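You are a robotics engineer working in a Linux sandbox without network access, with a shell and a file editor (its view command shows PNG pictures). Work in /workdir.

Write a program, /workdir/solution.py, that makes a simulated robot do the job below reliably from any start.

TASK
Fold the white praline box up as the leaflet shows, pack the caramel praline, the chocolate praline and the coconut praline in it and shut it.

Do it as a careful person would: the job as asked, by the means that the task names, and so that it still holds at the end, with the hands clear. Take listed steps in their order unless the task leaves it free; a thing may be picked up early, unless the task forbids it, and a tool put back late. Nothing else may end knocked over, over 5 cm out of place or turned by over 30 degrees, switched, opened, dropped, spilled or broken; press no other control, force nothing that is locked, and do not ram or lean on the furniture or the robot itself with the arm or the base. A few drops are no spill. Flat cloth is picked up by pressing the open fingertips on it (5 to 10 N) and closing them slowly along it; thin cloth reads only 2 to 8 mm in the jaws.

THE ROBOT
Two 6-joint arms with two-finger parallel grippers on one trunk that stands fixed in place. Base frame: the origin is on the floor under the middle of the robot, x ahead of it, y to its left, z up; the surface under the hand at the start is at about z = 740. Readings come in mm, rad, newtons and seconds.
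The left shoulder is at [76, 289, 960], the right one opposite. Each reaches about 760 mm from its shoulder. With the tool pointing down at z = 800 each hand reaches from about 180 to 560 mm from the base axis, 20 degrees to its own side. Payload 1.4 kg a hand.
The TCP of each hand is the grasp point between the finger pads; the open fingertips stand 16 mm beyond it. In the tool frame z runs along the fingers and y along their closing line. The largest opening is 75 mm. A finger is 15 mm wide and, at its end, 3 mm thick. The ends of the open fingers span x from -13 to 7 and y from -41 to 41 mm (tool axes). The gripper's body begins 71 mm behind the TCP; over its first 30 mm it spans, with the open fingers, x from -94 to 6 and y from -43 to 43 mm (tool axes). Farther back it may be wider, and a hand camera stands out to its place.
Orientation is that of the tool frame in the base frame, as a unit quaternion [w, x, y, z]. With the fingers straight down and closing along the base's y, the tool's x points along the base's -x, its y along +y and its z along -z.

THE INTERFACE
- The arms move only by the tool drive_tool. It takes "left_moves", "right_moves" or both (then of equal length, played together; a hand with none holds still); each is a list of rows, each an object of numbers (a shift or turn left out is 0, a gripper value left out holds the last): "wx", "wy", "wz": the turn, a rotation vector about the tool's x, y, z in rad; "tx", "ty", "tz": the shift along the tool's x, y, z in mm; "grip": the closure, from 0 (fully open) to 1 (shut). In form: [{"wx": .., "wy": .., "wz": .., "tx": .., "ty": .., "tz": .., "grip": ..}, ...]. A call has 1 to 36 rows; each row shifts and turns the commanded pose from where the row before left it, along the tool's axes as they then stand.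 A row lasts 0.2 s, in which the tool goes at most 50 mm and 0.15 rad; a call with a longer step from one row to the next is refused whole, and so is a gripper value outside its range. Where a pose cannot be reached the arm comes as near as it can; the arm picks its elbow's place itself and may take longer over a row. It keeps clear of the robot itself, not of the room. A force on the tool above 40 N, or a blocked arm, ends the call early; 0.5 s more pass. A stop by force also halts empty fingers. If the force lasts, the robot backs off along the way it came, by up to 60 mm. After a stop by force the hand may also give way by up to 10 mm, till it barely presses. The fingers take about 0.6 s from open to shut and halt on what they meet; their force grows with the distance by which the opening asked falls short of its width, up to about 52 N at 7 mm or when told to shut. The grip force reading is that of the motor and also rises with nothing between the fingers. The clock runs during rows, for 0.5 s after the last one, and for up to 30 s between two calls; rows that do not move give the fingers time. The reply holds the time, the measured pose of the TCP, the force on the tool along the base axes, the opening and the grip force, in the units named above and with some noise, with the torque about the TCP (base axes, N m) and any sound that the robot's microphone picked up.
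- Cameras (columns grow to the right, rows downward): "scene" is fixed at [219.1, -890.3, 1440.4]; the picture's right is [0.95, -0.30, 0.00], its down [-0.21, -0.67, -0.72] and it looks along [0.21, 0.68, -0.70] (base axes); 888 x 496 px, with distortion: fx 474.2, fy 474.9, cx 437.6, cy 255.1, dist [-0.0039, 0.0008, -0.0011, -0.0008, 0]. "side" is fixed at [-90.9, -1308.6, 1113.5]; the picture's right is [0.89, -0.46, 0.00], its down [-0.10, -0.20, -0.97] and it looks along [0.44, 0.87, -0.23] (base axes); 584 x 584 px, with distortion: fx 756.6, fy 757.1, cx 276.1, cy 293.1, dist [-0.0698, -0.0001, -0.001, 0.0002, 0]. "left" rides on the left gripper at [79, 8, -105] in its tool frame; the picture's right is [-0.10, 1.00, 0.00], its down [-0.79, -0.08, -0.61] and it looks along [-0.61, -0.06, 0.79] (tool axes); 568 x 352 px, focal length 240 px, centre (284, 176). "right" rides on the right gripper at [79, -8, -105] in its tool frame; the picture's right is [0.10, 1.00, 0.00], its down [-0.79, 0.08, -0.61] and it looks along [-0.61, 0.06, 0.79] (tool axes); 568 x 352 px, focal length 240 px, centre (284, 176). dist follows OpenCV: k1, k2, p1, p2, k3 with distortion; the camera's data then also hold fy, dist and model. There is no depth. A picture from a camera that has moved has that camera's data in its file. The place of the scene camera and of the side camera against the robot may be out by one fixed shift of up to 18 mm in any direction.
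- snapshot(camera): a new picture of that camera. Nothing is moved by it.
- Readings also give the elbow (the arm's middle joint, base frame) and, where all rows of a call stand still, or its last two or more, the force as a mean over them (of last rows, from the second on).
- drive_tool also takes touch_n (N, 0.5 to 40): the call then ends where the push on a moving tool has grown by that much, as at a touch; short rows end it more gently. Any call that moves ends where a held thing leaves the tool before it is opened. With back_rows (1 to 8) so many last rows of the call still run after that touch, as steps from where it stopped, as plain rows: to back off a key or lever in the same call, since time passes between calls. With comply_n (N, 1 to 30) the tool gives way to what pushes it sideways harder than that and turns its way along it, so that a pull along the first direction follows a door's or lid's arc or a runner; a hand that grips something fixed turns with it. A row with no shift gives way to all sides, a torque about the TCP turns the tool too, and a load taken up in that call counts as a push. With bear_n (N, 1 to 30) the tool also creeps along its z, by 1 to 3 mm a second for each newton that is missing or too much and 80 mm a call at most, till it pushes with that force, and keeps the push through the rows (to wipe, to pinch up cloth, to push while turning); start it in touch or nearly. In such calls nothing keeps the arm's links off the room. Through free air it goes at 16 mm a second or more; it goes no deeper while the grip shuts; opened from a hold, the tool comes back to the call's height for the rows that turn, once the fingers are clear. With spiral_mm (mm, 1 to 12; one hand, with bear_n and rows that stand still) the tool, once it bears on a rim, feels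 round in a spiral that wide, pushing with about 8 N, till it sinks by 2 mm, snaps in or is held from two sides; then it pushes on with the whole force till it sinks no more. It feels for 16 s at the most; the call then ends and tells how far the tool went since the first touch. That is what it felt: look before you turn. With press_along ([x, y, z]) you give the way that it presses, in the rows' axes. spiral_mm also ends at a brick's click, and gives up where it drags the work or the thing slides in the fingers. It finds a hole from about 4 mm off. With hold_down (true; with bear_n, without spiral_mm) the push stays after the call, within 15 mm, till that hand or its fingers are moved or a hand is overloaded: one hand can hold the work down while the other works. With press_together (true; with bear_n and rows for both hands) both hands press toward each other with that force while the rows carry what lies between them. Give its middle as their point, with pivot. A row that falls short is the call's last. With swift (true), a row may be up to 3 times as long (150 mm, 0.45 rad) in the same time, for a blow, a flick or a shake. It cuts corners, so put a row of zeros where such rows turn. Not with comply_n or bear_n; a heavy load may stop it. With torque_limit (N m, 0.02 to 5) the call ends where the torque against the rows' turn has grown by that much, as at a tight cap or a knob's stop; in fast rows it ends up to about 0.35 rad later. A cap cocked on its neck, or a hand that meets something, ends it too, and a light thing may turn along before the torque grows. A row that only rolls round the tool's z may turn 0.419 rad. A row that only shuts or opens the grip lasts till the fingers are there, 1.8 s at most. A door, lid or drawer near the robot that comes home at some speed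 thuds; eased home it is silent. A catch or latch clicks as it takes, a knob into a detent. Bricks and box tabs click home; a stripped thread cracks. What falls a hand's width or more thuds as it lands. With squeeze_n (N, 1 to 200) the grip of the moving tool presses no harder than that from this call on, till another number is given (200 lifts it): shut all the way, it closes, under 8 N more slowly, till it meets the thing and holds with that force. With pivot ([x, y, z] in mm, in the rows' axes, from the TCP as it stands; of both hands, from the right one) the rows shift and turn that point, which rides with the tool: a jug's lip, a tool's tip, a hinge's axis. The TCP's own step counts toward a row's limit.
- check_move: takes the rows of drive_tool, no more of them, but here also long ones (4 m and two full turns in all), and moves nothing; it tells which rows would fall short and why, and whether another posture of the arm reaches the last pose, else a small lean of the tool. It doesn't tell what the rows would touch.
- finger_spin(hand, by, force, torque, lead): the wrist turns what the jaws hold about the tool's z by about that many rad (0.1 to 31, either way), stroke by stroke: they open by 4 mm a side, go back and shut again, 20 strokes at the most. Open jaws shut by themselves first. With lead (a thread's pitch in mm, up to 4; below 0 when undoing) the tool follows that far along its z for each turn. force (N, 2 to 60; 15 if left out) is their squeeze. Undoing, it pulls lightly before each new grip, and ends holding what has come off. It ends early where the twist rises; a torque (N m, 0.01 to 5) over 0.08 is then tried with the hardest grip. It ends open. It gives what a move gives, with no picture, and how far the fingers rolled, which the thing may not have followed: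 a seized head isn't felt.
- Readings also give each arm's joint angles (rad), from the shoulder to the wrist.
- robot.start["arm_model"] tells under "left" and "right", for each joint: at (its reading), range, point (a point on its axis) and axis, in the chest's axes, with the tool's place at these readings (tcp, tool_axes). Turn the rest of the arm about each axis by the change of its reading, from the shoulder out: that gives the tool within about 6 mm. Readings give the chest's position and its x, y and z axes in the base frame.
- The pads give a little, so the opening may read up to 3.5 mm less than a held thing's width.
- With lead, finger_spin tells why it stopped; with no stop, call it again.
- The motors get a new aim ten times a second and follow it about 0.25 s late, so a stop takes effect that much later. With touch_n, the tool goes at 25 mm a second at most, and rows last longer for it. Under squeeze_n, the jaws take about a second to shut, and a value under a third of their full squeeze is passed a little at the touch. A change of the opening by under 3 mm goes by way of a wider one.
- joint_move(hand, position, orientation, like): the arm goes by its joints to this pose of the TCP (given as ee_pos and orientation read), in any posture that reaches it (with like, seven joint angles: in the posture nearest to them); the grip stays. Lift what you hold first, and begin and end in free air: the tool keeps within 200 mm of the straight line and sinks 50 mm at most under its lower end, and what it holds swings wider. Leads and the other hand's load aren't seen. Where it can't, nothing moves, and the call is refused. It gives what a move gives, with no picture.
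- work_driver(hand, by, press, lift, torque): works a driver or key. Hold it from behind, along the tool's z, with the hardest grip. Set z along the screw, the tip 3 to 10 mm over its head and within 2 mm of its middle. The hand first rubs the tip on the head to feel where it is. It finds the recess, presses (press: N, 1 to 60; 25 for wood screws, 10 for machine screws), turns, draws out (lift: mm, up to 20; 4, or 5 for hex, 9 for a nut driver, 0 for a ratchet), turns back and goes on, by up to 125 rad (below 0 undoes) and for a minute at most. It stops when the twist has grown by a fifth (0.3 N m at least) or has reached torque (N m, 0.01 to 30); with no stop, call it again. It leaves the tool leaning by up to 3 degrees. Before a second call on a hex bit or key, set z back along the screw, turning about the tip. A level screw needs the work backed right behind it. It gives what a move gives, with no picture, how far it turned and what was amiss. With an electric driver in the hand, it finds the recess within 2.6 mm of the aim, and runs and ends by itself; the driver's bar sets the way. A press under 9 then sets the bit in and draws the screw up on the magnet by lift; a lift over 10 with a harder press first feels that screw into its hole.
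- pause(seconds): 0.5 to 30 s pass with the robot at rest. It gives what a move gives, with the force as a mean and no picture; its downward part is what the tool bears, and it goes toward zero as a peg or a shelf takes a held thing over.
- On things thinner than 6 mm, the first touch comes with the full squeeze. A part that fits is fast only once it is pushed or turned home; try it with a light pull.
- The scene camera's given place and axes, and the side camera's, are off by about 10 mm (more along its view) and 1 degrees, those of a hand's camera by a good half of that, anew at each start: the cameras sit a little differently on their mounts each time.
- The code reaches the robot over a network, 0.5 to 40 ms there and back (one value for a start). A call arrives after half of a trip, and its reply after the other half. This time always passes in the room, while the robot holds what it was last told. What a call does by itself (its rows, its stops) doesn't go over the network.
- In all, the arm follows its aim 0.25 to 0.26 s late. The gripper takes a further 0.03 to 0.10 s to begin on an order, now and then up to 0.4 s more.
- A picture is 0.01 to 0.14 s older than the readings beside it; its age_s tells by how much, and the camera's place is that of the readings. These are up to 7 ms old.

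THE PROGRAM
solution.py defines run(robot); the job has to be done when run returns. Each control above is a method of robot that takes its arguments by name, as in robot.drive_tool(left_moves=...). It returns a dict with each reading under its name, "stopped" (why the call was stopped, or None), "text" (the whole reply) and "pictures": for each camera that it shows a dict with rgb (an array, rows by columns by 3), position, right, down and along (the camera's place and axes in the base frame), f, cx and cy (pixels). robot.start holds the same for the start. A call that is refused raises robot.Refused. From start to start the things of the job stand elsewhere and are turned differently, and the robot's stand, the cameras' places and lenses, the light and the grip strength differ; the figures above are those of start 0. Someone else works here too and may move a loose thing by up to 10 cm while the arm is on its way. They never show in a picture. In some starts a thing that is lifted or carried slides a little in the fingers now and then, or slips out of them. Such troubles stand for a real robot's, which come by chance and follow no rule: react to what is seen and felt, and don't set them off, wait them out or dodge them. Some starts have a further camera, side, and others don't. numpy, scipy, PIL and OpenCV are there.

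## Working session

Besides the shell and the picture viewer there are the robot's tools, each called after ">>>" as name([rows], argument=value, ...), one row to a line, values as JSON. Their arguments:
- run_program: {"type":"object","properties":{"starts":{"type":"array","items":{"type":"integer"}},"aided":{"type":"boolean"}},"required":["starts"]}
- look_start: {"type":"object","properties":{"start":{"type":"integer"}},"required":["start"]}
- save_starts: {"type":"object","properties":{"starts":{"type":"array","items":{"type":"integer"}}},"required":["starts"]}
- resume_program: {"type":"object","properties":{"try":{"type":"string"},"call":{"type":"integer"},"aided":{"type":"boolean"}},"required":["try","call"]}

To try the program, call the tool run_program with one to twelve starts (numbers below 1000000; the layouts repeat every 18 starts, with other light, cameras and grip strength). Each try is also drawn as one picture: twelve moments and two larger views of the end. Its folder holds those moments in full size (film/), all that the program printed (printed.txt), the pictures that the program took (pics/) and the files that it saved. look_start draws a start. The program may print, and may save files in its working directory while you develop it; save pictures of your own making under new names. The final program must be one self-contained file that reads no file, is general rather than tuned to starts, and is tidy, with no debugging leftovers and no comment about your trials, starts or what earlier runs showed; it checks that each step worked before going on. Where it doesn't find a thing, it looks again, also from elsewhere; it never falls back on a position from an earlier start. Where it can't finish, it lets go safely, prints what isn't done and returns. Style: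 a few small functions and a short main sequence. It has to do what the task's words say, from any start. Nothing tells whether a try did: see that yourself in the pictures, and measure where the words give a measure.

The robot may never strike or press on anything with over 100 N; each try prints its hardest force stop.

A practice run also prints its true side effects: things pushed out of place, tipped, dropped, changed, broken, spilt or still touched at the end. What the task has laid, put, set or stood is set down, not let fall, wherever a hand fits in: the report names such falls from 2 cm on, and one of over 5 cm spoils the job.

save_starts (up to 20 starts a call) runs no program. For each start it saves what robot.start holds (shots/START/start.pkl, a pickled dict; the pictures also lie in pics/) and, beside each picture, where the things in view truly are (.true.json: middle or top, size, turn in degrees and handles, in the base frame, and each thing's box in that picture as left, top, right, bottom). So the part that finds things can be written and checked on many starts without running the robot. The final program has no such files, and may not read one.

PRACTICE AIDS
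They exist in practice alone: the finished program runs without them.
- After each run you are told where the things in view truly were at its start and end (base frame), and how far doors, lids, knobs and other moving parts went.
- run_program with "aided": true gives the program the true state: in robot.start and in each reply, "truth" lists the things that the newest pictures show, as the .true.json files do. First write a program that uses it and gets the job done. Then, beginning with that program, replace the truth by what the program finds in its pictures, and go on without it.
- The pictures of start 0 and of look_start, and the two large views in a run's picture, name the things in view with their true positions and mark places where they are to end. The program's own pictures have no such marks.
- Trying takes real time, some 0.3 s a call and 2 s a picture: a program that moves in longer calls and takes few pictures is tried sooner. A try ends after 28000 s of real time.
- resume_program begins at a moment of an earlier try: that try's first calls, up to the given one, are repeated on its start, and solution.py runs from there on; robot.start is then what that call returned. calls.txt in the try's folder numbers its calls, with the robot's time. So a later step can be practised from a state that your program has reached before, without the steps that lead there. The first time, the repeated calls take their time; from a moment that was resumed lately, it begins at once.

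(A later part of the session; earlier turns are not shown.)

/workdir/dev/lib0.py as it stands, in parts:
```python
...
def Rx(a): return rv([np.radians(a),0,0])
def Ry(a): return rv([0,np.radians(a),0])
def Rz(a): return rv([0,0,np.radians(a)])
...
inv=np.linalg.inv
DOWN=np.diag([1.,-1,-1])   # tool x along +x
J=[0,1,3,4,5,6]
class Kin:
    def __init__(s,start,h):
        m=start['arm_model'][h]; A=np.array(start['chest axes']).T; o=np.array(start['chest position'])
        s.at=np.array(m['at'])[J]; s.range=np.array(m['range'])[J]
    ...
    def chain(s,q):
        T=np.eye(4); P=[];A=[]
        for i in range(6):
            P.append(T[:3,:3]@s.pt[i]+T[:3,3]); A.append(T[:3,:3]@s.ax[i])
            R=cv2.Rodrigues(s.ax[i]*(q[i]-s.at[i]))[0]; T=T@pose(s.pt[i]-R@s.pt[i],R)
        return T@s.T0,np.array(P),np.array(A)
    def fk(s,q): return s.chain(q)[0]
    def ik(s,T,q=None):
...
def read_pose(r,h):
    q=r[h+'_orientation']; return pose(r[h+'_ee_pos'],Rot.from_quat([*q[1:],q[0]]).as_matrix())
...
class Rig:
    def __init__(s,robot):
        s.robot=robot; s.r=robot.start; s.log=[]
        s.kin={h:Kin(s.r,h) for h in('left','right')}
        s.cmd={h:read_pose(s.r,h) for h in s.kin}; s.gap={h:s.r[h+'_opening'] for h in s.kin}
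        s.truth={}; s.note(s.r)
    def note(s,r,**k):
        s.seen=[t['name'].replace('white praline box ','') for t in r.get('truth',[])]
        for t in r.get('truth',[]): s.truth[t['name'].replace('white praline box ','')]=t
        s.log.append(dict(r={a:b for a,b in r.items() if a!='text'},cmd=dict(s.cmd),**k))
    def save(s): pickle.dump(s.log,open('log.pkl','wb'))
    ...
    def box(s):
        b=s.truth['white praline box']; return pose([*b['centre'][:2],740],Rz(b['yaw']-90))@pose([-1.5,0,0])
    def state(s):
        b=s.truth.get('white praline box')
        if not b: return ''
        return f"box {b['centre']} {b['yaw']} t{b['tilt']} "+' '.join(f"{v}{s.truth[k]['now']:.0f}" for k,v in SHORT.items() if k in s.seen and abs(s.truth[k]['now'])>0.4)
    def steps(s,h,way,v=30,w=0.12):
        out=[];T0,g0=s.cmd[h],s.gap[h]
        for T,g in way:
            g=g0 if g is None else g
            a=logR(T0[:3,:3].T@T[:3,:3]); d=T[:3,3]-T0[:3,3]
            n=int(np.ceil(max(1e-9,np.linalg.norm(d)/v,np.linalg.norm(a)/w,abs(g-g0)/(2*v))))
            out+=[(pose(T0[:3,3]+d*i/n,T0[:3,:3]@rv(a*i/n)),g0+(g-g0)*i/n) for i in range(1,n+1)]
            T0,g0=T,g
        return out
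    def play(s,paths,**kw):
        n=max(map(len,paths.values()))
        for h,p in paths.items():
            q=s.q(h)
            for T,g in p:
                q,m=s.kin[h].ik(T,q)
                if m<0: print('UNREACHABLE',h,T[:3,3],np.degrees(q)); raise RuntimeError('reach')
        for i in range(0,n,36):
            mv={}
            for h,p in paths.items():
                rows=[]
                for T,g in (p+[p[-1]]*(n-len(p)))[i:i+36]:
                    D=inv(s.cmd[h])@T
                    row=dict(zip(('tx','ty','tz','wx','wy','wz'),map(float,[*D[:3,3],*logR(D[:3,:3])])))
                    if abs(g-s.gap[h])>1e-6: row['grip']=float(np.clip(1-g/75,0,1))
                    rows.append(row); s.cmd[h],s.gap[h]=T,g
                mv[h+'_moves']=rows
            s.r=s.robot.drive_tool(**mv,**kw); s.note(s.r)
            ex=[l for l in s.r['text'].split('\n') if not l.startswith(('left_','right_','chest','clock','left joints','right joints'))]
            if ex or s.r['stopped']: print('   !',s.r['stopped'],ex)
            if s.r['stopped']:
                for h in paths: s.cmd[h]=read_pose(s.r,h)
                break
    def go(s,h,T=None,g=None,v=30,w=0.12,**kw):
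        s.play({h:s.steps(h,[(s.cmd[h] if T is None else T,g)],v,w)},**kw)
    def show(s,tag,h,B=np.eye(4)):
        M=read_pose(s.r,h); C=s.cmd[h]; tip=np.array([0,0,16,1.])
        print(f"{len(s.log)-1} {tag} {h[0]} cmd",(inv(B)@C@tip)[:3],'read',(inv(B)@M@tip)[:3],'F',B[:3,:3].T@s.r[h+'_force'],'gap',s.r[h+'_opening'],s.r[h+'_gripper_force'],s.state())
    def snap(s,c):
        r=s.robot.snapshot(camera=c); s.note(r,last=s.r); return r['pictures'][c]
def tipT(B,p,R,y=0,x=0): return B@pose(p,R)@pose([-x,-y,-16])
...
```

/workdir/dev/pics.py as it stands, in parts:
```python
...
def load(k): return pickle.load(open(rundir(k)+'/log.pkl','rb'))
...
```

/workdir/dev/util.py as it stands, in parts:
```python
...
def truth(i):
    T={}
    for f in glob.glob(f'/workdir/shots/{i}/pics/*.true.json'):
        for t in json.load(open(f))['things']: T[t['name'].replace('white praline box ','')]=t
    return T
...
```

View /workdir/view/a.png

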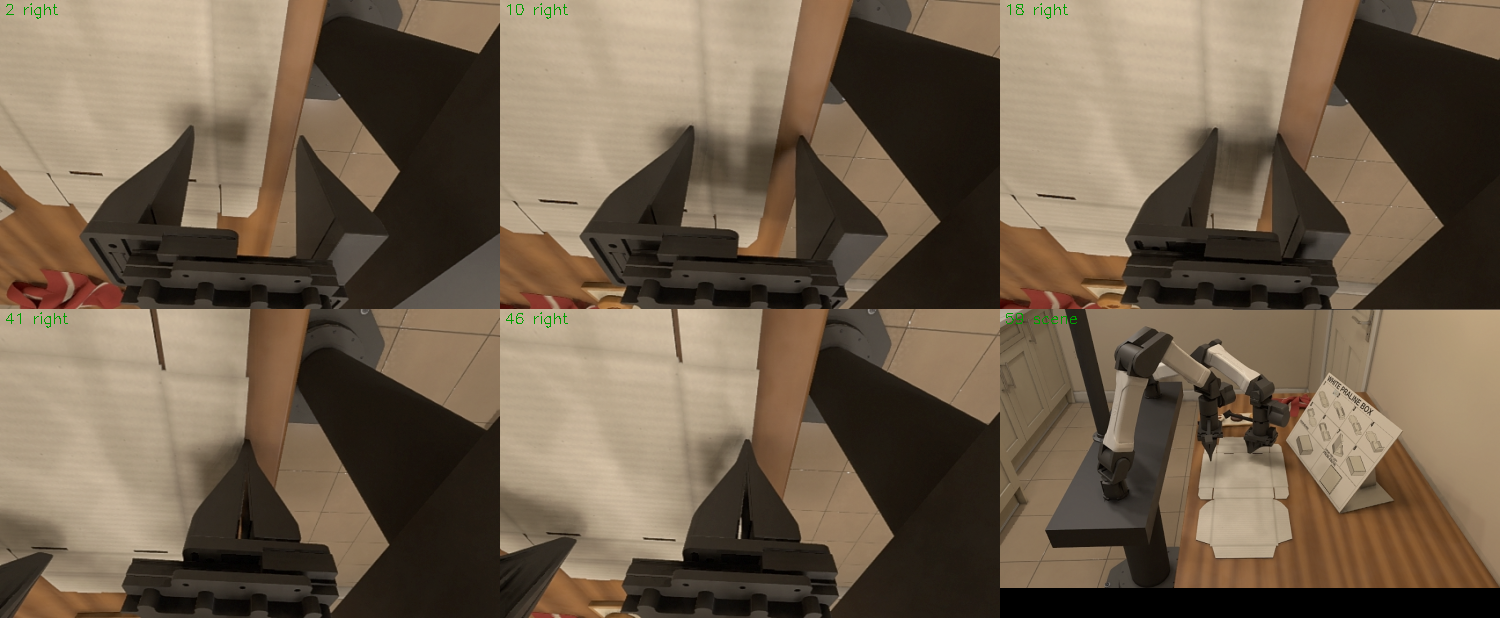

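```bash
cd /workdir/dev; python3 -c "
from lib0 import *; from pics import load
L=load(-1); K=Kin(L[0]['r'],'right'); qp=K.at
for i,e in enumerate(L):
    r=e['r']
    if 'right_ee_pos' not in r: continue
    q=np.array(r['right_joint angles'])[J]; qc,_=K.ik(e['cmd']['right'],q)
    if i in(1,3,5,7,22,23,24,25,32,34,45,47,50,52,55,57,58): print(i,'dq',(q-qp)*1000,'lag',(qc-q)*1000,'fk',K.fk(q)[:3,3]-r['right_ee_pos'])
    qp=q
"
```

```text
1 dq [  129.   192.   358.  -546.     7. -1409.] lag [  0.3  11.4   9.8 -14.5   4.7  -9.7] fk [0.1 0.5 0. ]
3 dq [  0.  56.  26. -86.   0.   0.] lag [  0.3  13.9   7.9 -11.1   4.7  -9.7] fk [ 0.1  0.1 -0.6]
5 dq [  0.  10.   2. -14.   0.   0.] lag [  2.3  12.5   8.3 -10.    4.7  -7.7] fk [ 0.5  0.1 -0.4]
7 dq [  2.  12.   0. -12.   0.   2.] lag [  0.3  14.1   7.9 -11.3   4.7  -9.7] fk [0.1 0.4 0.3]
22 dq [ 0.  0.  0. 24.  0.  0.] lag [ -1.7 -16.7  -2.4   9.8  -9.3  -4.7] fk [ 0.2  0.1 -0.2]
23 dq [  0. -24.  -1.  34.   0.   0.] lag [ -1.7 -17.3  -9.2   8.2  -9.3  -4.7] fk [-0.   0.3 -0.2]
24 dq [  0. -26.  -7.  31.   0.   0.] lag [ -1.7 -14.9 -11.4  10.1  -9.3  -4.7] fk [-0.   0.2 -0.3]
32 dq [  -5. -115.  317. -204.   -2.   -2.] lag [ -6.5  -9.2   3.8  -5.   -7.3 -12.5] fk [-0.1  0.6  0.1]
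34 dq [  0.  18.   1. -19.   0.   0.] lag [ -2.5  16.    2.8  -8.1  -7.3 -11.5] fk [-0.   0.1 -0.3]
45 dq [ -7. -12. -18.  23.   0.  -6.] lag [ -5.2 -11.4 -12.7  13.8  20.7 -11.3] fk [ 0.   0.4 -0.1]
47 dq [-11.  -9. -14.  24.   2.  -8.] lag [ -3.  -10.1 -15.5  14.3  18.7 -12. ] fk [ 0.4  0.5 -0. ]
50 dq [-13.   1. -21.  18.   0. -10.] lag [ -3.7  -5.3 -15.7  13.7  18.7 -12.7] fk [-0.1 -0.1 -0.2]
52 dq [-14.   2. -21.  14.   0. -12.] lag [ -2.8  14.3 -15.   10.4  18.7 -11.8] fk [-0.   0.1 -0.2]
55 dq [-12.  19. -21.   0.   0. -12.] lag [ -2.5  17.8 -16.3  14.3  18.7 -11.5] fk [ 0.3 -0.1  0.2]
57 dq [-11.  19. -16.   2.   0. -10.] lag [ -3.   16.3 -15.6   6.   18.7 -12.1] fk [-0.1  0.1 -0.1]
58 dq [  46. -145.   16.  131.    0.   36.] lag [  5.4 -10.1   0.6  14.1  18.8   6.3] fk [0.3 0.3 0.1]
```

```bash
cd /workdir/dev; python3 -c "
from lib0 import *; from pics import load
L=load(-1); K=Kin(L[0]['r'],'right'); X=[];Y=[]
for i,e in enumerate(L):
    r=e['r']
    if 'right_ee_pos' not in r: continue
    q=np.array(r['right_joint angles'])[J]; qc,_=K.ik(e['cmd']['right'],q)
    F,P,A=K.chain(q); Jm=np.hstack([np.cross(A,F[:3,3]-P)/1000,A])
    X.append(qc-q); Y.append(-Jm@np.r_[r['right_force'],r['right_moment']])
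X=np.array(X);Y=np.array(Y)
for j in range(6): print(j,'%.1f %.2f'%tuple(np.polyfit(X[:,j],Y[:,j],1)),np.corrcoef(X[:,j],Y[:,j])[0,1].round(2))
"
```

```text
0 34.3 -0.06 0.58
1 46.4 -0.20 0.73
2 89.6 0.12 0.74
3 18.6 -0.24 0.35
4 11.6 0.03 0.74
5 18.9 0.09 0.76
```

```bash
cd /workdir/dev; python3 - <<'E'
s=open('lib0.py').read()
s=s.replace("J=[0,1,3,4,5,6]","J=[0,1,3,4,5,6]\nLAG=np.array([4,14,12,11,17,10])/1000\n_out=[]\ndef say(*a): _out.append(' '.join(map(str,a)))")
s=s.replace("print(","say(")
s=s.replace("finally: g.save(); say('.'*1500)","finally: g.save(); open('out.txt','w').write('\\n'.join(_out)+'\\n')")
s=s.replace("s.truth={}; s.note(s.r)","s.aim=dict(s.cmd); s.lead={h:np.zeros(6) for h in s.kin}; s.truth={}; s.note(s.r)")
s=s.replace("cmd=dict(s.cmd),","cmd=dict(s.cmd),aim=dict(s.aim),")
s=s.replace("out=[];T0,g0=s.cmd[h]","out=[];T0,g0=s.aim[h]")
s=s.replace("(s.cmd[h] if T is None","(s.aim[h] if T is None").replace("C=s.cmd[h]; tip","C=s.aim[h]; tip")
s=s.replace("""            q=s.q(h)
            for T,g in p:
                q,m=s.kin[h].ik(T,q)
                if m<0: say('UNREACHABLE',h,T[:3,3],np.degrees(q)); raise RuntimeError('reach')
""","""            q0=s.kin[h].ik(s.aim[h],s.q(h))[0]; new=[]
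            for T,g in p:
                q,m=s.kin[h].ik(T,q0)
                if m<0: say('UNREACHABLE',h,T[:3,3],np.degrees(q)); raise RuntimeError('reach')
                s.lead[h]=np.clip(s.lead[h]+5*(q-q0),-LAG,LAG); q0=q
                new.append((s.kin[h].fk(q+s.lead[h]),g))
            s.aim[h]=p[-1][0]; paths[h]=new
""")
s=s.replace("s.cmd[h]=read_pose(s.r,h)\n","s.cmd[h]=s.aim[h]=read_pose(s.r,h)\n").replace("w=0.12","w=0.09")
s=s.replace("def snap(s,c):","def snap(s,c,tag=''):").replace("last=s.r)","last=s.r,tag=tag)")
s=s.replace("""say(f"{len(s.log)-1} {tag} {h[0]} cmd",(inv(B)@C@tip)[:3],'read',(inv(B)@M@tip)[:3],'F',B[:3,:3].T@s.r[h+'_force'],'gap',s.r[h+'_opening'],s.r[h+'_gripper_force'],s.state())""","""f=lambda v:','.join('%.0f'%x for x in v[:3])
        say(f"{len(s.log)-1} {tag} {h[0]}",f(inv(B)@C@tip),'>',f(inv(B)@M@tip),'F',f(B[:3,:3].T@s.r[h+'_force']),'g%.0f'%s.r[h+'_opening'],s.state())""")
s=s.replace("""f"box {b['centre']} {b['yaw']} t{b['tilt']} \"""","""'| %.0f,%.0f,%.0f y%.0f t%.0f '%(*b['centre'],b['yaw'],b['tilt'])""")
open('lib0.py','w').write(s)
E
cat > last.sh <<'E'
#!/bin/bash
d=$(ls -d /workdir/runs/* | sort -V | tail -${1:-1}); for x in $d; do echo $x; cat $x/out.txt; tail -5 $x/printed.txt; done
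E
cat > e.py <<'E'
def main(g):
    B=g.box(); h='right'
    R=Rz(180)@DOWN     # camera toward the lid, closing along l
    g.go(h,tipT(B,[-50,162,40],R),0)
    RL=Rz(30)@Ry(25)@DOWN
    g.go('left',tipT(B,[88,0,40],RL),0)
    g.go('left',tipT(B,[88,0,-20],RL),v=8); g.show('down','left',B)
    for gap,y,push in ((0,0,10),(30,15,10),(30,15,20)):
        B=g.box()
        g.go(h,tipT(B,[-50,156,30],R,y),gap)
        g.go(h,tipT(B,[-50,156,-1],R,y),v=8); g.show('down',h,B)
        g.go(h,tipT(B,[-50,147-push,-1],R,y),v=4); g.show('in',h,B)
        g.snap('right')
        for a in (8,16,30,45,60,90):
            g.go(h,tipT(B,[-50,96.5+50*np.cos(np.radians(a))-push,min(35,48*np.sin(np.radians(a)))],R,y),v=4); g.show('arc',h,B)
            if a in(30,90): g.snap('right')
        g.go(h,tipT(B,[-50,160,40],R),v=8); g.show('off',h,B)
    g.snap('scene'); g.show('off',h,B)
E
cat lib0.py e.py > ../solution.py
```

```text
(no output)
```

>>> run_program(starts=[13], aided=true)

```text
start 13: the program ran to its end; ended at 52 s after 43 calls; force stops 0; side effects: treat box is still touched; picture: runs/004_start13/film.png
truly, at the start (base frame, mm): white praline box middle [404.0, -51.0, 741.0], turned 179.0 degrees; caramel praline middle [478.0, 294.0, 758.0], turned -86.0 degrees; white praline box inside top [404.0, -53.0, 743.0], turned 179.0 degrees; chocolate praline middle [398.0, 289.0, 758.0], turned -46.0 degrees; coconut praline middle [318.0, 283.0, 758.0], turned -6.0 degrees; white praline box right side middle [283.0, -50.0, 741.0], turned to 0.0 degrees (shut 90.0, open 0.0); praline board middle [398.0, 289.0, 745.0], turned 94.0 degrees; white praline box right front ear middle [284.0, 78.0, 741.0], turned to -0.0 degrees (shut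 90.0, open 0.0); white praline box right back ear middle [281.0, -176.0, 741.0], turned to 0.0 degrees (shut 90.0, open 0.0); white praline box inner wall middle [406.0, 132.0, 741.0], turned to 0.0 degrees (shut 90.0, open 0.0); white praline box front wall middle [405.0, 76.0, 741.0], turned to -0.0 degrees (shut 90.0, open 0.0); white praline box wall top middle [406.0, 104.0, 741.0], turned to -0.0 degrees (shut 90.0, open 0.0); white praline box back wall middle [403.0, -178.0, 741.0], turned to -0.0 degrees (shut 90.0, open 0.0); white praline box left side middle [526.0, -52.0, 741.0], turned to 0.0 degrees (shut 90.0, open 0.0); white praline box right lid wing middle [290.0, -301.0, 741.0], turned to 0.0 degrees (shut 90.0, open 0.0); white praline box left front ear middle [527.0, 75.0, 741.0], turned to -0.0 degrees (shut 90.0, open 0.0)
truly, at the end (base frame, mm): white praline box middle [412.0, -55.0, 741.0], turned -179.0 degrees; caramel praline middle [478.0, 294.0, 758.0], turned -86.0 degrees; white praline box inside top [412.0, -57.0, 743.0], turned -179.0 degrees; chocolate praline middle [398.0, 289.0, 758.0], turned -46.0 degrees; coconut praline middle [318.0, 283.0, 758.0], turned -6.0 degrees; white praline box front wall middle [411.0, 72.0, 742.0], turned to 0.1 degrees (shut 90.0, open 0.0); white praline box wall top middle [410.0, 100.0, 742.0], turned to -0.0 degrees (shut 90.0, open 0.0); white praline box right side middle [290.0, -56.0, 741.0], turned to 0.0 degrees (shut 90.0, open 0.0); white praline box inner wall middle [410.0, 128.0, 742.0], turned to -0.0 degrees (shut 90.0, open 0.0); white praline box right back ear middle [292.0, -182.0, 742.0], turned to 0.1 degrees (shut 90.0, open 0.0); white praline box right front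 ear middle [289.0, 71.0, 742.0], turned to 0.1 degrees (shut 90.0, open 0.0); white praline box left front ear middle [532.0, 74.0, 742.0], turned to 0.1 degrees (shut 90.0, open 0.0); white praline box left side middle [534.0, -54.0, 742.0], turned to 0.0 degrees (shut 90.0, open 0.0); white praline box back wall middle [413.0, -182.0, 742.0], turned to 0.0 degrees (shut 90.0, open 0.0); white praline box right lid wing middle [303.0, -308.0, 742.0], turned to 0.0 degrees (shut 90.0, open 0.0); praline board middle [398.0, 289.0, 745.0], turned 94.0 degrees
truly, parts that move: white praline box right side turns from 90 (shut) to 0 (open) degrees: 0 at the start, 0 to 2.2 on the way, 0 at the end; white praline box right front ear turns from 90 (shut) to 0 (open) degrees: -0 at the start, -0 to 0.1 on the way, 0.1 at the end; white praline box right back ear turns from 90 (shut) to 0 (open) degrees: 0 at the start, 0 to 0.1 on the way, 0.1 at the end; white praline box inner wall turns from 90 (shut) to 0 (open) degrees: 0 at the start, 0 to 0 on the way, -0 at the end; white praline box front wall turns from 90 (shut) to 0 (open) degrees: -0 at the start, -0 to 0.1 on the way, 0.1 at the end; white praline box wall top turns from 90 (shut) to 0 (open) degrees: -0 at the start, -0 to -0 on the way, -0 at the end; white praline box back wall turns from 90 (shut) to 0 (open) degrees: -0 at the start, -0.2 to -0 on the way, 0 at the end; white praline box left side turns from 90 (shut) to 0 (open) degrees: 0 at the start, 0 to 0 on the way, 0 at the end
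```

```bash
cd /workdir; dev/last.sh
```

```text
/workdir/runs/004_start13
3 down l 88,0,-20 > 88,2,5 F 5,6,20 g0 | 404,-51,741 y179 t0 
5 down r -50,156,-1 > -54,156,1 F 1,0,8 g0 | 404,-51,741 y179 t0 
6 in r -50,137,-1 > -55,148,0 F -3,8,4 g0 | 404,-51,741 y179 t0 
8 arc r -50,136,7 > -56,144,4 F 2,-0,-3 g0 | 407,-52,742 y-180 t0 RS2
9 arc r -50,135,13 > -52,136,13 F -0,3,-1 g0 | 408,-53,742 y-180 t0 RS1
10 arc r -50,130,24 > -50,129,24 F 0,0,-2 g0 | 408,-53,742 y-180 t0 RS1
12 arc r -50,122,34 > -51,123,33 F 1,1,-4 g0 | 408,-53,742 y-180 t0 RS1
13 arc r -50,112,35 > -52,111,35 F -4,4,0 g0 | 408,-53,742 y-180 t0 RS1
14 arc r -50,87,35 > -52,86,36 F -3,4,1 g0 | 408,-53,742 y-180 t0 RS1
16 off r -50,160,40 > -53,161,40 F 4,-5,-3 g0 | 408,-53,742 y-180 t0 RS1
18 down r -50,141,-1 > -54,142,3 F -0,1,6 g30 | 408,-53,741 y-180 t0 
19 in r -50,122,-1 > -56,132,3 F -3,6,5 g30 | 410,-54,741 y-180 t0 
21 arc r -50,121,7 > -55,122,7 F 0,-0,-3 g30 | 410,-54,741 y-180 t0 
22 arc r -50,120,13 > -52,118,14 F 0,1,-4 g30 | 410,-54,741 y-180 t0 
23 arc r -50,115,24 > -53,114,25 F 1,1,-3 g30 | 410,-54,741 y-180 t0 
25 arc r -50,107,34 > -52,106,33 F 1,-0,-2 g30 | 410,-54,741 y-180 t0 
26 arc r -50,96,35 > -52,96,36 F -2,3,1 g30 | 410,-54,741 y-180 t0 
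27 arc r -50,72,35 > -53,72,35 F -4,6,0 g30 | 410,-54,741 y-180 t0 
29 off r -50,160,40 > -54,161,41 F 3,-3,-2 g30 | 410,-54,741 y-180 t0 
31 down r -50,141,-1 > -55,142,3 F -0,1,6 g30 | 410,-54,741 y-180 t0 
32 in r -50,112,-1 > -59,122,4 F -2,5,4 g30 | 412,-55,741 y-179 t0 
34 arc r -50,111,7 > -56,114,8 F 2,-0,-3 g30 | 412,-55,741 y-179 t0 
35 arc r -50,110,13 > -53,110,14 F -0,1,-4 g30 | 412,-55,741 y-179 t0 
36 arc r -50,105,24 > -53,105,24 F 1,2,-3 g30 | 412,-55,741 y-179 t0 
38 arc r -50,97,34 > -53,97,34 F -1,1,-3 g30 | 412,-55,741 y-179 t0 
39 arc r -50,86,35 > -54,87,36 F -4,6,1 g30 | 412,-55,741 y-179 t0 
40 arc r -50,62,35 > -54,61,37 F -2,4,1 g30 | 412,-55,741 y-179 t0 
42 off r -50,160,40 > -54,162,41 F 3,-3,-2 g30 | 412,-55,741 y-179 t0 
43 off r -50,160,40 > -54,162,41 F 3,-3,-2 g30 | 412,-55,741 y-179 t0 
```

```bash
cd /workdir/dev; cat > e.py <<'E'
def main(g):
    B=g.box(); h='left'
    RR=Rz(150)@DOWN
    g.go('right',tipT(B,[-70,0,40],RR),60)
    g.go('right',tipT(B,[-70,0,-20],RR),v=8); g.show('down','right',B)
    for tilt in (10,20,30,45):
        B=g.box()
        R=Ry(tilt)@Rz(90)@DOWN; y=37.5
        g.go(h,tipT(B,[220,0,30],R,y),75)
        g.go(h,tipT(B,[220,0,-3],R,y),v=8); g.show('down%d'%tilt,h,B)
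        for f in (205,198,190):
            g.go(h,tipT(B,[f,0,-2],R,y),v=4); g.show('in',h,B)
        g.snap(h)
        for z in (6,15,30):
            g.go(h,tipT(B,[188,0,z],R,y),v=4); g.show('up',h,B)
        g.snap(h)
        if g.truth['front wall']['now']>5: break
        g.go(h,tipT(B,[220,0,30],R,y),v=8); g.show('off',h,B)
    for a in (30,60,90,120):
        for b in range(20,a+1,10):
            g.go(h,tipT(B,[103+70*np.cos(np.radians(b)),0,70*np.sin(np.radians(b))],R,y),0 if 0 else None,v=8)
        g.show('arc',h,B); g.snap(h)
        g.go(h,tipT(B,[190,0,10],R,y),v=10); g.show('back',h,B)
    g.snap('scene'); g.show('off',h,B)
E
cat lib0.py e.py > ../solution.py
```

```text
(no output)
```

>>> run_program(starts=[13], aided=true)

```text
start 13: the program ran to its end; ended at 62 s after 58 calls; force stops 0; side effects: treat box is still touched; picture: runs/005_start13/film.png
truly, at the start (base frame, mm): white praline box middle [404.0, -51.0, 741.0], turned 179.0 degrees; caramel praline middle [478.0, 294.0, 758.0], turned -86.0 degrees; white praline box inside top [404.0, -53.0, 743.0], turned 179.0 degrees; chocolate praline middle [398.0, 289.0, 758.0], turned -46.0 degrees; coconut praline middle [318.0, 283.0, 758.0], turned -6.0 degrees; white praline box right side middle [283.0, -50.0, 741.0], turned to 0.0 degrees (shut 90.0, open 0.0); praline board middle [398.0, 289.0, 745.0], turned 94.0 degrees; white praline box right front ear middle [284.0, 78.0, 741.0], turned to -0.0 degrees (shut 90.0, open 0.0); white praline box right back ear middle [281.0, -176.0, 741.0], turned to 0.0 degrees (shut 90.0, open 0.0); white praline box inner wall middle [406.0, 132.0, 741.0], turned to 0.0 degrees (shut 90.0, open 0.0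); white praline box front wall middle [405.0, 76.0, 741.0], turned to -0.0 degrees (shut 90.0, open 0.0); white praline box wall top middle [406.0, 104.0, 741.0], turned to -0.0 degrees (shut 90.0, open 0.0); white praline box back wall middle [403.0, -178.0, 741.0], turned to -0.0 degrees (shut 90.0, open 0.0); white praline box left side middle [526.0, -52.0, 741.0], turned to 0.0 degrees (shut 90.0, open 0.0); white praline box right lid wing middle [290.0, -301.0, 741.0], turned to 0.0 degrees (shut 90.0, open 0.0); white praline box left front ear middle [527.0, 75.0, 741.0], turned to -0.0 degrees (shut 90.0, open 0.0)
truly, at the end (base frame, mm): white praline box middle [404.0, -52.0, 741.0], turned 179.0 degrees; caramel praline middle [478.0, 294.0, 758.0], turned -86.0 degrees; white praline box inside top [404.0, -54.0, 743.0], turned 179.0 degrees; chocolate praline middle [398.0, 289.0, 758.0], turned -46.0 degrees; coconut praline middle [318.0, 283.0, 758.0], turned -6.0 degrees; white praline box inner wall middle [406.0, 117.0, 774.0], turned to 1.4 degrees (shut 90.0, open 0.0); white praline box back wall middle [403.0, -179.0, 741.0], turned to 0.0 degrees (shut 90.0, open 0.0); white praline box wall top middle [406.0, 101.0, 751.0], turned to 46.1 degrees (shut 90.0, open 0.0); white praline box front wall middle [405.0, 75.0, 745.0], turned to 7.9 degrees (shut 90.0, open 0.0); white praline box left back ear middle [524.0, -179.0, 742.0], turned to 0.0 degrees (shut 90.0, open 0.0); white praline box right back ear middle [281.0, -177.0, 742.0], turned to 0.0 degrees (shut 90.0, open 0.0); white praline box left side middle [526.0, -53.0, 742.0], turned to 0.0 degrees (shut 90.0, open 0.0); white praline box right side middle [283.0, -51.0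, 742.0], turned to 0.0 degrees (shut 90.0, open 0.0); praline board middle [398.0, 289.0, 745.0], turned 94.0 degrees; white praline box right front ear middle [284.0, 77.0, 742.0], turned to -0.0 degrees (shut 90.0, open 0.0); white praline box left front ear middle [527.0, 74.0, 742.0], turned to -0.0 degrees (shut 90.0, open 0.0)
truly, parts that move: white praline box right side turns from 90 (shut) to 0 (open) degrees: 0 at the start, 0 to 0 on the way, 0 at the end; white praline box right front ear turns from 90 (shut) to 0 (open) degrees: -0 at the start, -0 to -0 on the way, -0 at the end; white praline box right back ear turns from 90 (shut) to 0 (open) degrees: 0 at the start, 0 to 0 on the way, 0 at the end; white praline box inner wall turns from 90 (shut) to 0 (open) degrees: 0 at the start, 0 to 14.2 on the way, 1.4 at the end; white praline box front wall turns from 90 (shut) to 0 (open) degrees: -0 at the start, -0 to 21.2 on the way, 7.9 at the end; white praline box wall top turns from 90 (shut) to 0 (open) degrees: -0 at the start, -0 to 85.5 on the way, 46.1 at the end; white praline box back wall turns from 90 (shut) to 0 (open) degrees: -0 at the start, -0 to 0.1 on the way, 0 at the end; white praline box left side turns from 90 (shut) to 0 (open) degrees: 0 at the start, 0 to 0 on the way, 0 at the end
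```

```bash
cd /workdir; dev/last.sh; dev/pics.py -1 4 400
```

```text
/workdir/runs/005_start13
2 down r -70,0,-20 > -73,-1,2 F -1,4,15 g60 | 404,-51,741 y179 t0 
4 down10 l 183,0,4 > 181,2,6 F 1,2,6 g75 | 404,-51,741 y179 t0 
5 in l 168,0,5 > 173,4,6 F 3,5,2 g75 | 404,-51,741 y179 t0 
6 in l 161,0,5 > 171,3,6 F 6,5,4 g75 | 404,-51,741 y179 t0 
7 in l 153,0,5 > 168,4,5 F 5,5,3 g75 | 404,-51,741 y179 t0 
9 up l 151,0,13 > 168,3,9 F 3,-3,-4 g75 | 404,-51,741 y179 t0 FW2
10 up l 151,0,22 > 168,3,16 F 3,0,-4 g75 | 404,-51,741 y179 t0 FW4 WT2 IW1
11 up l 151,0,37 > 156,-2,33 F 1,-1,-3 g75 | 404,-51,741 y179 t0 WT1 IW1
13 off l 183,0,37 > 183,2,33 F -2,-5,-1 g75 | 404,-51,741 y179 t0 WT1 IW1
15 down20 l 185,0,10 > 185,3,13 F -0,1,5 g75 | 404,-51,741 y179 t0 WT1 IW1
16 in l 170,-0,11 > 175,-0,13 F 3,5,3 g75 | 404,-51,741 y179 t0 WT1 IW1
17 in l 163,-0,11 > 174,-1,13 F 6,6,4 g75 | 404,-51,741 y179 t0 WT1 IW1
18 in l 155,0,11 > 173,-1,11 F 5,5,4 g75 | 404,-51,741 y179 t0 WT1 IW1
20 up l 153,0,19 > 169,-1,15 F 4,-5,-3 g75 | 404,-51,741 y179 t0 FW1 WT1 IW1
21 up l 153,0,28 > 169,-1,20 F 4,-0,-2 g75 | 404,-51,741 y179 t0 FW4 WT2 IW1
22 up l 153,0,43 > 166,-1,35 F 2,0,-3 g75 | 404,-51,741 y179 t0 FW9 WT5 IW4
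25 arc l 128,0,48 > 163,-1,36 F 7,-0,-2 g75 | 404,-51,741 y179 t0 FW9 WT7 IW6
27 back l 155,0,23 > 169,-0,17 F 2,-2,3 g75 | 404,-51,741 y179 t0 FW2 WT2 IW2
32 arc l 103,-0,73 > 146,-1,62 F 8,-1,-0 g75 | 404,-51,741 y179 t0 FW15 WT23 IW14
34 back l 155,0,23 > 168,0,18 F 1,-1,3 g75 | 404,-52,741 y179 t0 WT7 IW1
   ! None ['left hand out of reach, approached as far as the arm can: row 2 (row 2: the arm would meet the other arm; short by 6.0 mm and 0.0 rad)']
42 arc l 68,-0,83 > 98,-1,74 F 6,6,0 g75 | 404,-52,741 y179 t0 FW15 WT81 IW12
44 back l 155,0,23 > 161,2,20 F -1,0,1 g75 | 404,-52,741 y179 t0 FW3 WT43 IW1
   ! None ['left hand out of reach, approached as far as the arm can: row 1 (row 1: the arm would meet the other arm; short by 6.0 mm and 0.0 rad)']
   ! None ['left hand out of reach, approached as far as the arm can: row 1 (row 1: the arm would meet the other arm; short by 6.0 mm and 0.0 rad)']
   ! None ['left hand out of reach, approached as far as the arm can: row 1 (row 1: the arm would meet the other arm; short by 8.0 mm and 0.017 rad)']
55 arc l 33,-0,73 > 92,1,76 F 5,5,-0 g75 | 404,-52,741 y179 t0 FW21 WT86 IW8
57 back l 155,0,23 > 199,8,33 F -2,-4,-0 g75 | 404,-52,741 y179 t0 FW8 WT46 IW1
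58 off l 155,0,23 > 199,8,33 F -2,-4,-0 g75 | 404,-52,741 y179 t0 FW8 WT46 IW1
```

View /workdir/view/a.png

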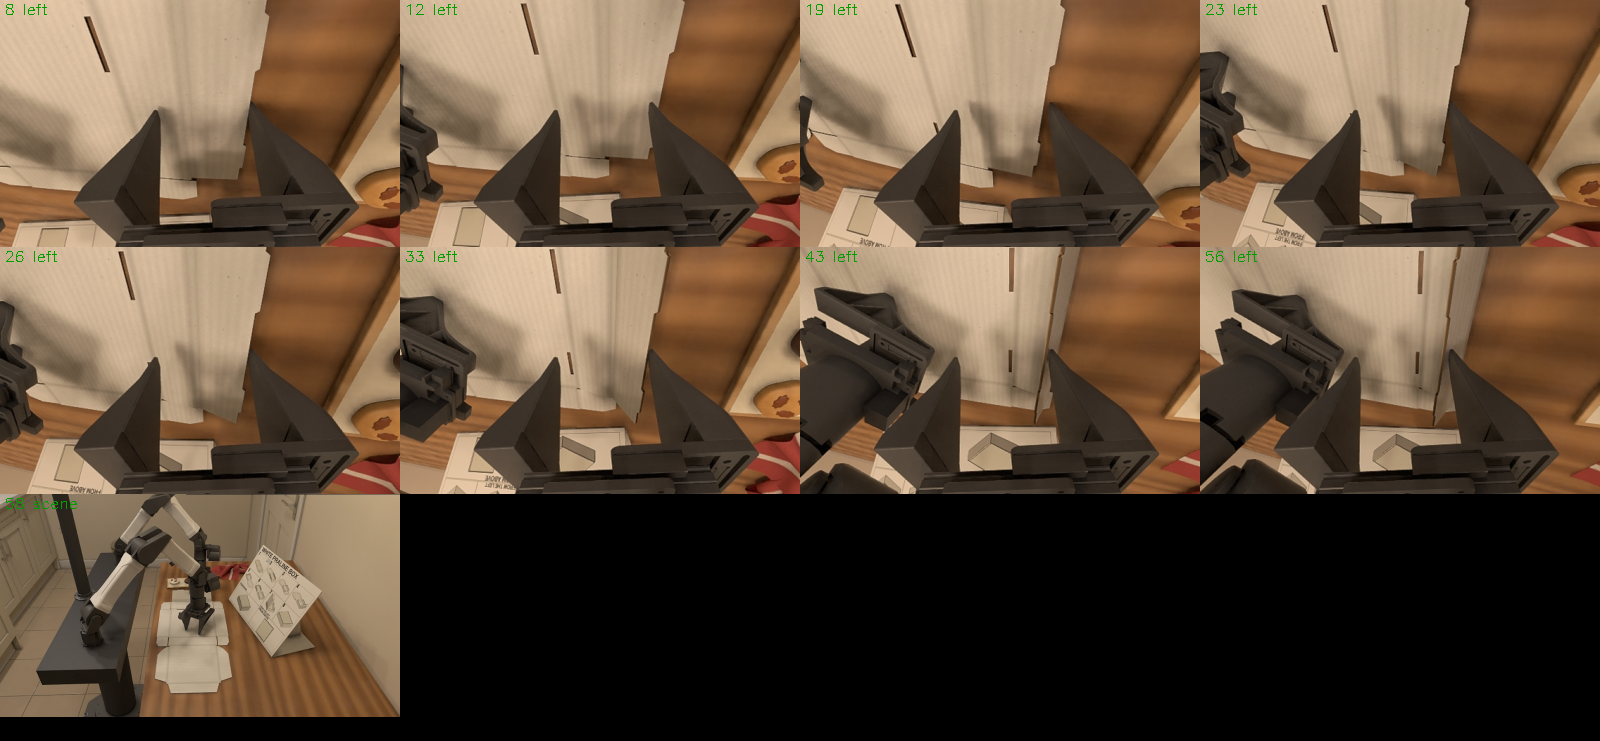

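```bash
cd /workdir/dev; python3 - <<'E'
s=open('lib0.py').read()
s=s.replace("def show(s,tag,h,B=np.eye(4)):","def show(s,tag,h,B=np.eye(4),y=0):").replace("tip=np.array([0,0,16,1.])","tip=np.array([0,y,16,1.])")
s=s.replace("    def show(s","    def path(s,h,Ts,v=8,**kw): s.play({h:s.steps(h,[(T,None) for T in Ts],v)},**kw)\n    def show(s")
s+="cosd=lambda a:np.cos(np.radians(a)); sind=lambda a:np.sin(np.radians(a))\n"
open('lib0.py','w').write(s)
E
cat > e.py <<'E'
def main(g):
    B=g.box(); h='right'
    R=Rx(-30)@Rz(180)@DOWN; y=37.5; f=-50
    g.go(h,tipT(B,[f,160,30],R,y),75)
    RL=Rz(0)@Ry(35)@DOWN
    g.go('left',tipT(B,[85,-20,40],RL),70)
    g.go('left',tipT(B,[85,-20,-25],RL),v=8); g.show('down','left',B)
    g.go(h,tipT(B,[f,158,-3],R,y),v=8); g.show('down',h,B,y)
    g.go(h,tipT(B,[f,130,-2],R,y),v=4); g.show('in',h,B,y)
    g.snap('right')
    P=lambda a,r:tipT(B,[f,96.5+r*cosd(a),r*sind(a)],R,y)
    g.go(h,tipT(B,[f,128,15],R,y),v=4); g.show('up',h,B,y)
    g.go(h,tipT(B,[f,115,28],R,y),v=4); g.show('up',h,B,y)
    g.snap('right')
    for l,z in((115,28),(95,28),(75,28),(55,28),(55,15),(55,5),(55,-10)):
        g.path(h,[tipT(B,[f,125,20],R,y),tipT(B,[f,l,28],R,y),tipT(B,[f,l,z],R,y)]); g.show('fold',h,B,y)
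        if z in(15,-10): g.snap(h)
        g.path(h,[tipT(B,[f,l,35],R,y),tipT(B,[f,125,28],R,y),tipT(B,[f,150,8],R,y)]); g.show('rel',h,B,y)
    g.snap(h)
    for i in range(2):
        g.r=g.robot.pause(seconds=10); g.note(g.r); g.show('wait',h,B,y)
    g.snap('scene'); g.show('off',h,B)
E
cat lib0.py e.py > ../solution.py
```

```text
(no output)
```

>>> run_program(starts=[13], aided=true)

```text
start 13: the program ran to its end; ended at 84 s after 29 calls; force stops 0; side effects: treat box is still touched; picture: runs/006_start13/film.png
truly, at the start (base frame, mm): white praline box middle [404.0, -51.0, 741.0], turned 179.0 degrees; caramel praline middle [478.0, 294.0, 758.0], turned -86.0 degrees; white praline box inside top [404.0, -53.0, 743.0], turned 179.0 degrees; chocolate praline middle [398.0, 289.0, 758.0], turned -46.0 degrees; coconut praline middle [318.0, 283.0, 758.0], turned -6.0 degrees; white praline box right side middle [283.0, -50.0, 741.0], turned to 0.0 degrees (shut 90.0, open 0.0); praline board middle [398.0, 289.0, 745.0], turned 94.0 degrees; white praline box right front ear middle [284.0, 78.0, 741.0], turned to -0.0 degrees (shut 90.0, open 0.0); white praline box right back ear middle [281.0, -176.0, 741.0], turned to 0.0 degrees (shut 90.0, open 0.0); white praline box inner wall middle [406.0, 132.0, 741.0], turned to 0.0 degrees (shut 90.0, open 0.0); white praline box front wall middle [405.0, 76.0, 741.0], turned to -0.0 degrees (shut 90.0, open 0.0); white praline box wall top middle [406.0, 104.0, 741.0], turned to -0.0 degrees (shut 90.0, open 0.0); white praline box back wall middle [403.0, -178.0, 741.0], turned to -0.0 degrees (shut 90.0, open 0.0); white praline box left side middle [526.0, -52.0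, 741.0], turned to 0.0 degrees (shut 90.0, open 0.0); white praline box right lid wing middle [290.0, -301.0, 741.0], turned to 0.0 degrees (shut 90.0, open 0.0); white praline box left front ear middle [527.0, 75.0, 741.0], turned to -0.0 degrees (shut 90.0, open 0.0)
truly, at the end (base frame, mm): white praline box middle [411.0, -60.0, 741.0], turned 178.0 degrees; caramel praline middle [478.0, 294.0, 758.0], turned -86.0 degrees; white praline box inside top [411.0, -61.0, 743.0], turned 178.0 degrees; chocolate praline middle [398.0, 289.0, 758.0], turned -46.0 degrees; coconut praline middle [318.0, 283.0, 758.0], turned -6.0 degrees; white praline box front wall middle [415.0, 67.0, 742.0], turned to 0.1 degrees (shut 90.0, open 0.0); white praline box right side middle [290.0, -56.0, 742.0], turned to 0.0 degrees (shut 90.0, open 0.0); white praline box wall top middle [416.0, 96.0, 742.0], turned to -0.0 degrees (shut 90.0, open 0.0); white praline box right back ear middle [286.0, -182.0, 742.0], turned to 0.0 degrees (shut 90.0, open 0.0); white praline box inner wall middle [417.0, 123.0, 742.0], turned to -0.0 degrees (shut 90.0, open 0.0); white praline box left front ear middle [537.0, 64.0, 742.0], turned to 0.0 degrees (shut 90.0, open 0.0); white praline box left side middle [533.0, -63.0, 741.0], turned to 0.0 degrees (shut 90.0, open 0.0); white praline box right front ear middle [294.0, 72.0, 742.0], turned to 0.0 degrees (shut 90.0, open 0.0); white praline box back wall middle [408.0, -186.0, 742.0], turned to 0.0 degrees (shut 90.0, open 0.0); white praline box right lid wing middle [292.0, -308.0, 742.0], turned to 0.0 degrees (shut 90.0, open 0.0); white praline box lid middle [404.0, -308.0, 742.0], turned to -0.0 degrees (shut 90.0, open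 0.0)
truly, parts that move: white praline box right side turns from 90 (shut) to 0 (open) degrees: 0 at the start, 0 to 0 on the way, 0 at the end; white praline box right front ear turns from 90 (shut) to 0 (open) degrees: -0 at the start, -0 to -0 on the way, 0 at the end; white praline box right back ear turns from 90 (shut) to 0 (open) degrees: 0 at the start, 0 to 0 on the way, 0 at the end; white praline box inner wall turns from 90 (shut) to 0 (open) degrees: 0 at the start, 0 to 0 on the way, -0 at the end; white praline box front wall turns from 90 (shut) to 0 (open) degrees: -0 at the start, -0 to 0.1 on the way, 0.1 at the end; white praline box wall top turns from 90 (shut) to 0 (open) degrees: -0 at the start, -0 to -0 on the way, -0 at the end; white praline box back wall turns from 90 (shut) to 0 (open) degrees: -0 at the start, -0 to -0 on the way, 0 at the end; white praline box left side turns from 90 (shut) to 0 (open) degrees: 0 at the start, 0 to 0 on the way, 0 at the end
```

```bash
cd /workdir; dev/last.sh; dev/pics.py -1 3 440
```

```text
/workdir/runs/006_start13
3 down l 85,-20,-25 > 78,-26,7 F 6,7,18 g70 | 409,-56,741 y178 t0 
4 down r -50,158,-3 > -53,158,1 F -1,3,10 g75 | 409,-57,741 y178 t0 
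5 in r -50,130,-2 > -53,156,1 F -2,14,18 g75 | 410,-57,741 y178 t0 
7 up r -50,128,15 > -50,134,13 F 1,1,-2 g75 | 410,-57,741 y178 t0 
8 up r -50,115,28 > -48,117,27 F -0,0,-4 g75 | 410,-57,741 y178 t0 
10 fold r -50,115,28 > -50,117,28 F -0,-0,-3 g75 | 410,-57,741 y178 t0 
11 rel r -50,150,8 > -53,150,7 F 0,-1,4 g75 | 410,-57,741 y178 t0 
12 fold r -50,95,28 > -49,95,27 F -2,2,1 g75 | 410,-57,741 y178 t0 
13 rel r -50,150,8 > -53,150,7 F -1,-1,5 g75 | 410,-57,741 y178 t0 
14 fold r -50,75,28 > -51,75,27 F -3,3,1 g75 | 410,-58,741 y178 t0 
15 rel r -50,150,8 > -53,150,7 F -0,-1,3 g75 | 410,-58,741 y178 t0 
16 fold r -50,55,28 > -50,55,28 F -3,2,1 g75 | 410,-58,741 y178 t0 
17 rel r -50,150,8 > -54,151,7 F -0,-1,3 g75 | 410,-58,741 y178 t0 
18 fold r -50,55,15 > -52,57,13 F -0,1,3 g75 | 411,-58,741 y178 t0 
20 rel r -50,150,8 > -54,151,7 F 2,-1,2 g75 | 411,-58,741 y178 t0 
21 fold r -50,55,5 > -53,58,4 F 0,2,4 g75 | 411,-58,741 y178 t0 
22 rel r -50,150,8 > -54,151,7 F 1,-1,2 g75 | 411,-59,741 y178 t0 
23 fold r -50,55,-10 > -53,58,2 F -4,10,17 g75 | 411,-59,741 y178 t0 
25 rel r -50,150,8 > -54,151,7 F 0,0,2 g75 | 411,-59,741 y178 t0 
27 wait r -50,150,8 > -55,152,6 F -0,-0,2 g75 | 411,-59,741 y178 t0 
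28 wait r -50,150,8 > -55,152,5 F 0,-1,2 g75 | 411,-60,741 y178 t0 
29 off r -50,118,27 > -55,120,24 F 0,-1,2 g75 | 411,-60,741 y178 t0 
```

View /workdir/view/a.png

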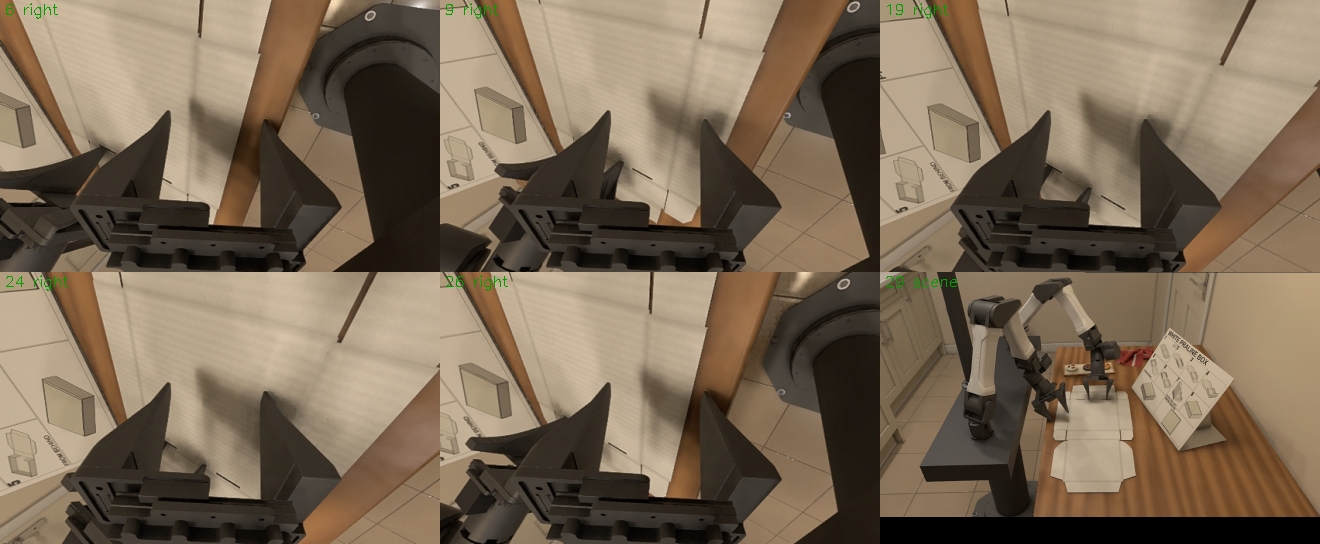

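```bash
cd /workdir/dev; python3 -c "
from lib0 import *; from pics import load
for h in ('left','right'):
  X=[];Y=[]
  for k in (4,5,6):
    L=load(k); K=Kin(L[0]['r'],h)
    for i,e in enumerate(L):
        r=e['r']
        if 'right_ee_pos' not in r or (k==5 and i>38): continue
        q=np.array(r[h+'_joint angles'])[J]; qc,_=K.ik(e['cmd'][h],q)
        F,P,A=K.chain(q); Jm=np.hstack([np.cross(A,F[:3,3]-P)/1000,A])
        X.append(qc-q); Y.append(-Jm@np.r_[r[h+'_force'],r[h+'_moment']])
        if (k,i,h) in((6,3,'left'),(6,10,'left'),(6,28,'left'),(6,5,'right'),(6,23,'right'),(5,32,'left'),(5,25,'left'),(5,2,'right'),(4,3,'left')): print(k,i,h,X[-1]*1000,Y[-1]*1000)
  X=np.array(X);Y=np.array(Y)
  for j in range(6): print(j,'%.1f %.2f'%tuple(np.polyfit(X[:,j],Y[:,j],1)),np.corrcoef(X[:,j],Y[:,j])[0,1].round(2))
"
```

```text
4 3 left [  6.7  82.7  16.5 -89.4  -7.4  -4.2] [ 197.8 6336.  1586.7 -870.9   58.7 -150.5]
5 25 left [ 35.2 -27.1 -11.7 -35.5 -95.9  45. ] [ 2259.9 -1000.3  -993.3  -297.1 -1188.7   456.9]
5 32 left [  41.1  -10.4  -22.4  -47.6 -116.1   51.3] [ 2796.2  -500.   -957.9  -652.3 -1455.1   499.6]
6 3 left [ 10.4  83.4  18.1 -53.9  22.3  -2.1] [  540.3  5824.8   797.6 -1068.2   514.   -311.8]
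6 10 left [ 12.4  81.4  18.1 -51.9  25.3  -2.1] [ 338.1 6612.9 1614.6 -653.9  620.7 -217.7]
6 28 left [ 13.4  76.4  24.1 -41.9  36.3  -3.1] [ 227.9 5934.4 1462.2 -642.3  733.7 -303. ]
0 65.9 -0.12 0.93
1 70.2 0.13 0.98
2 68.6 -0.08 0.87
3 11.5 -0.16 0.49
4 14.5 0.09 0.96
5 13.8 -0.10 0.93
5 2 right [ -3.3  65.   18.5 -70.8   6.7  -6.7] [ -140.1  4433.6   819.9 -1805.7   155.1  -105.3]
6 5 right [ -35.9   46.9   -9.2 -120.2   53.7  -19.8] [-2383.6  2754.  -1372.3 -2025.    759.6  -344.6]
6 23 right [-10.1  61.1  -1.7 -47.  -25.1  -3. ] [ -727.1  3611.   -969.5 -1579.5  -642.9   -93. ]
0 46.0 -0.03 0.7
1 70.2 -0.26 0.95
2 70.0 0.01 0.87
3 13.6 -0.23 0.64
4 16.3 -0.06 0.63
5 15.2 0.03 0.66
```

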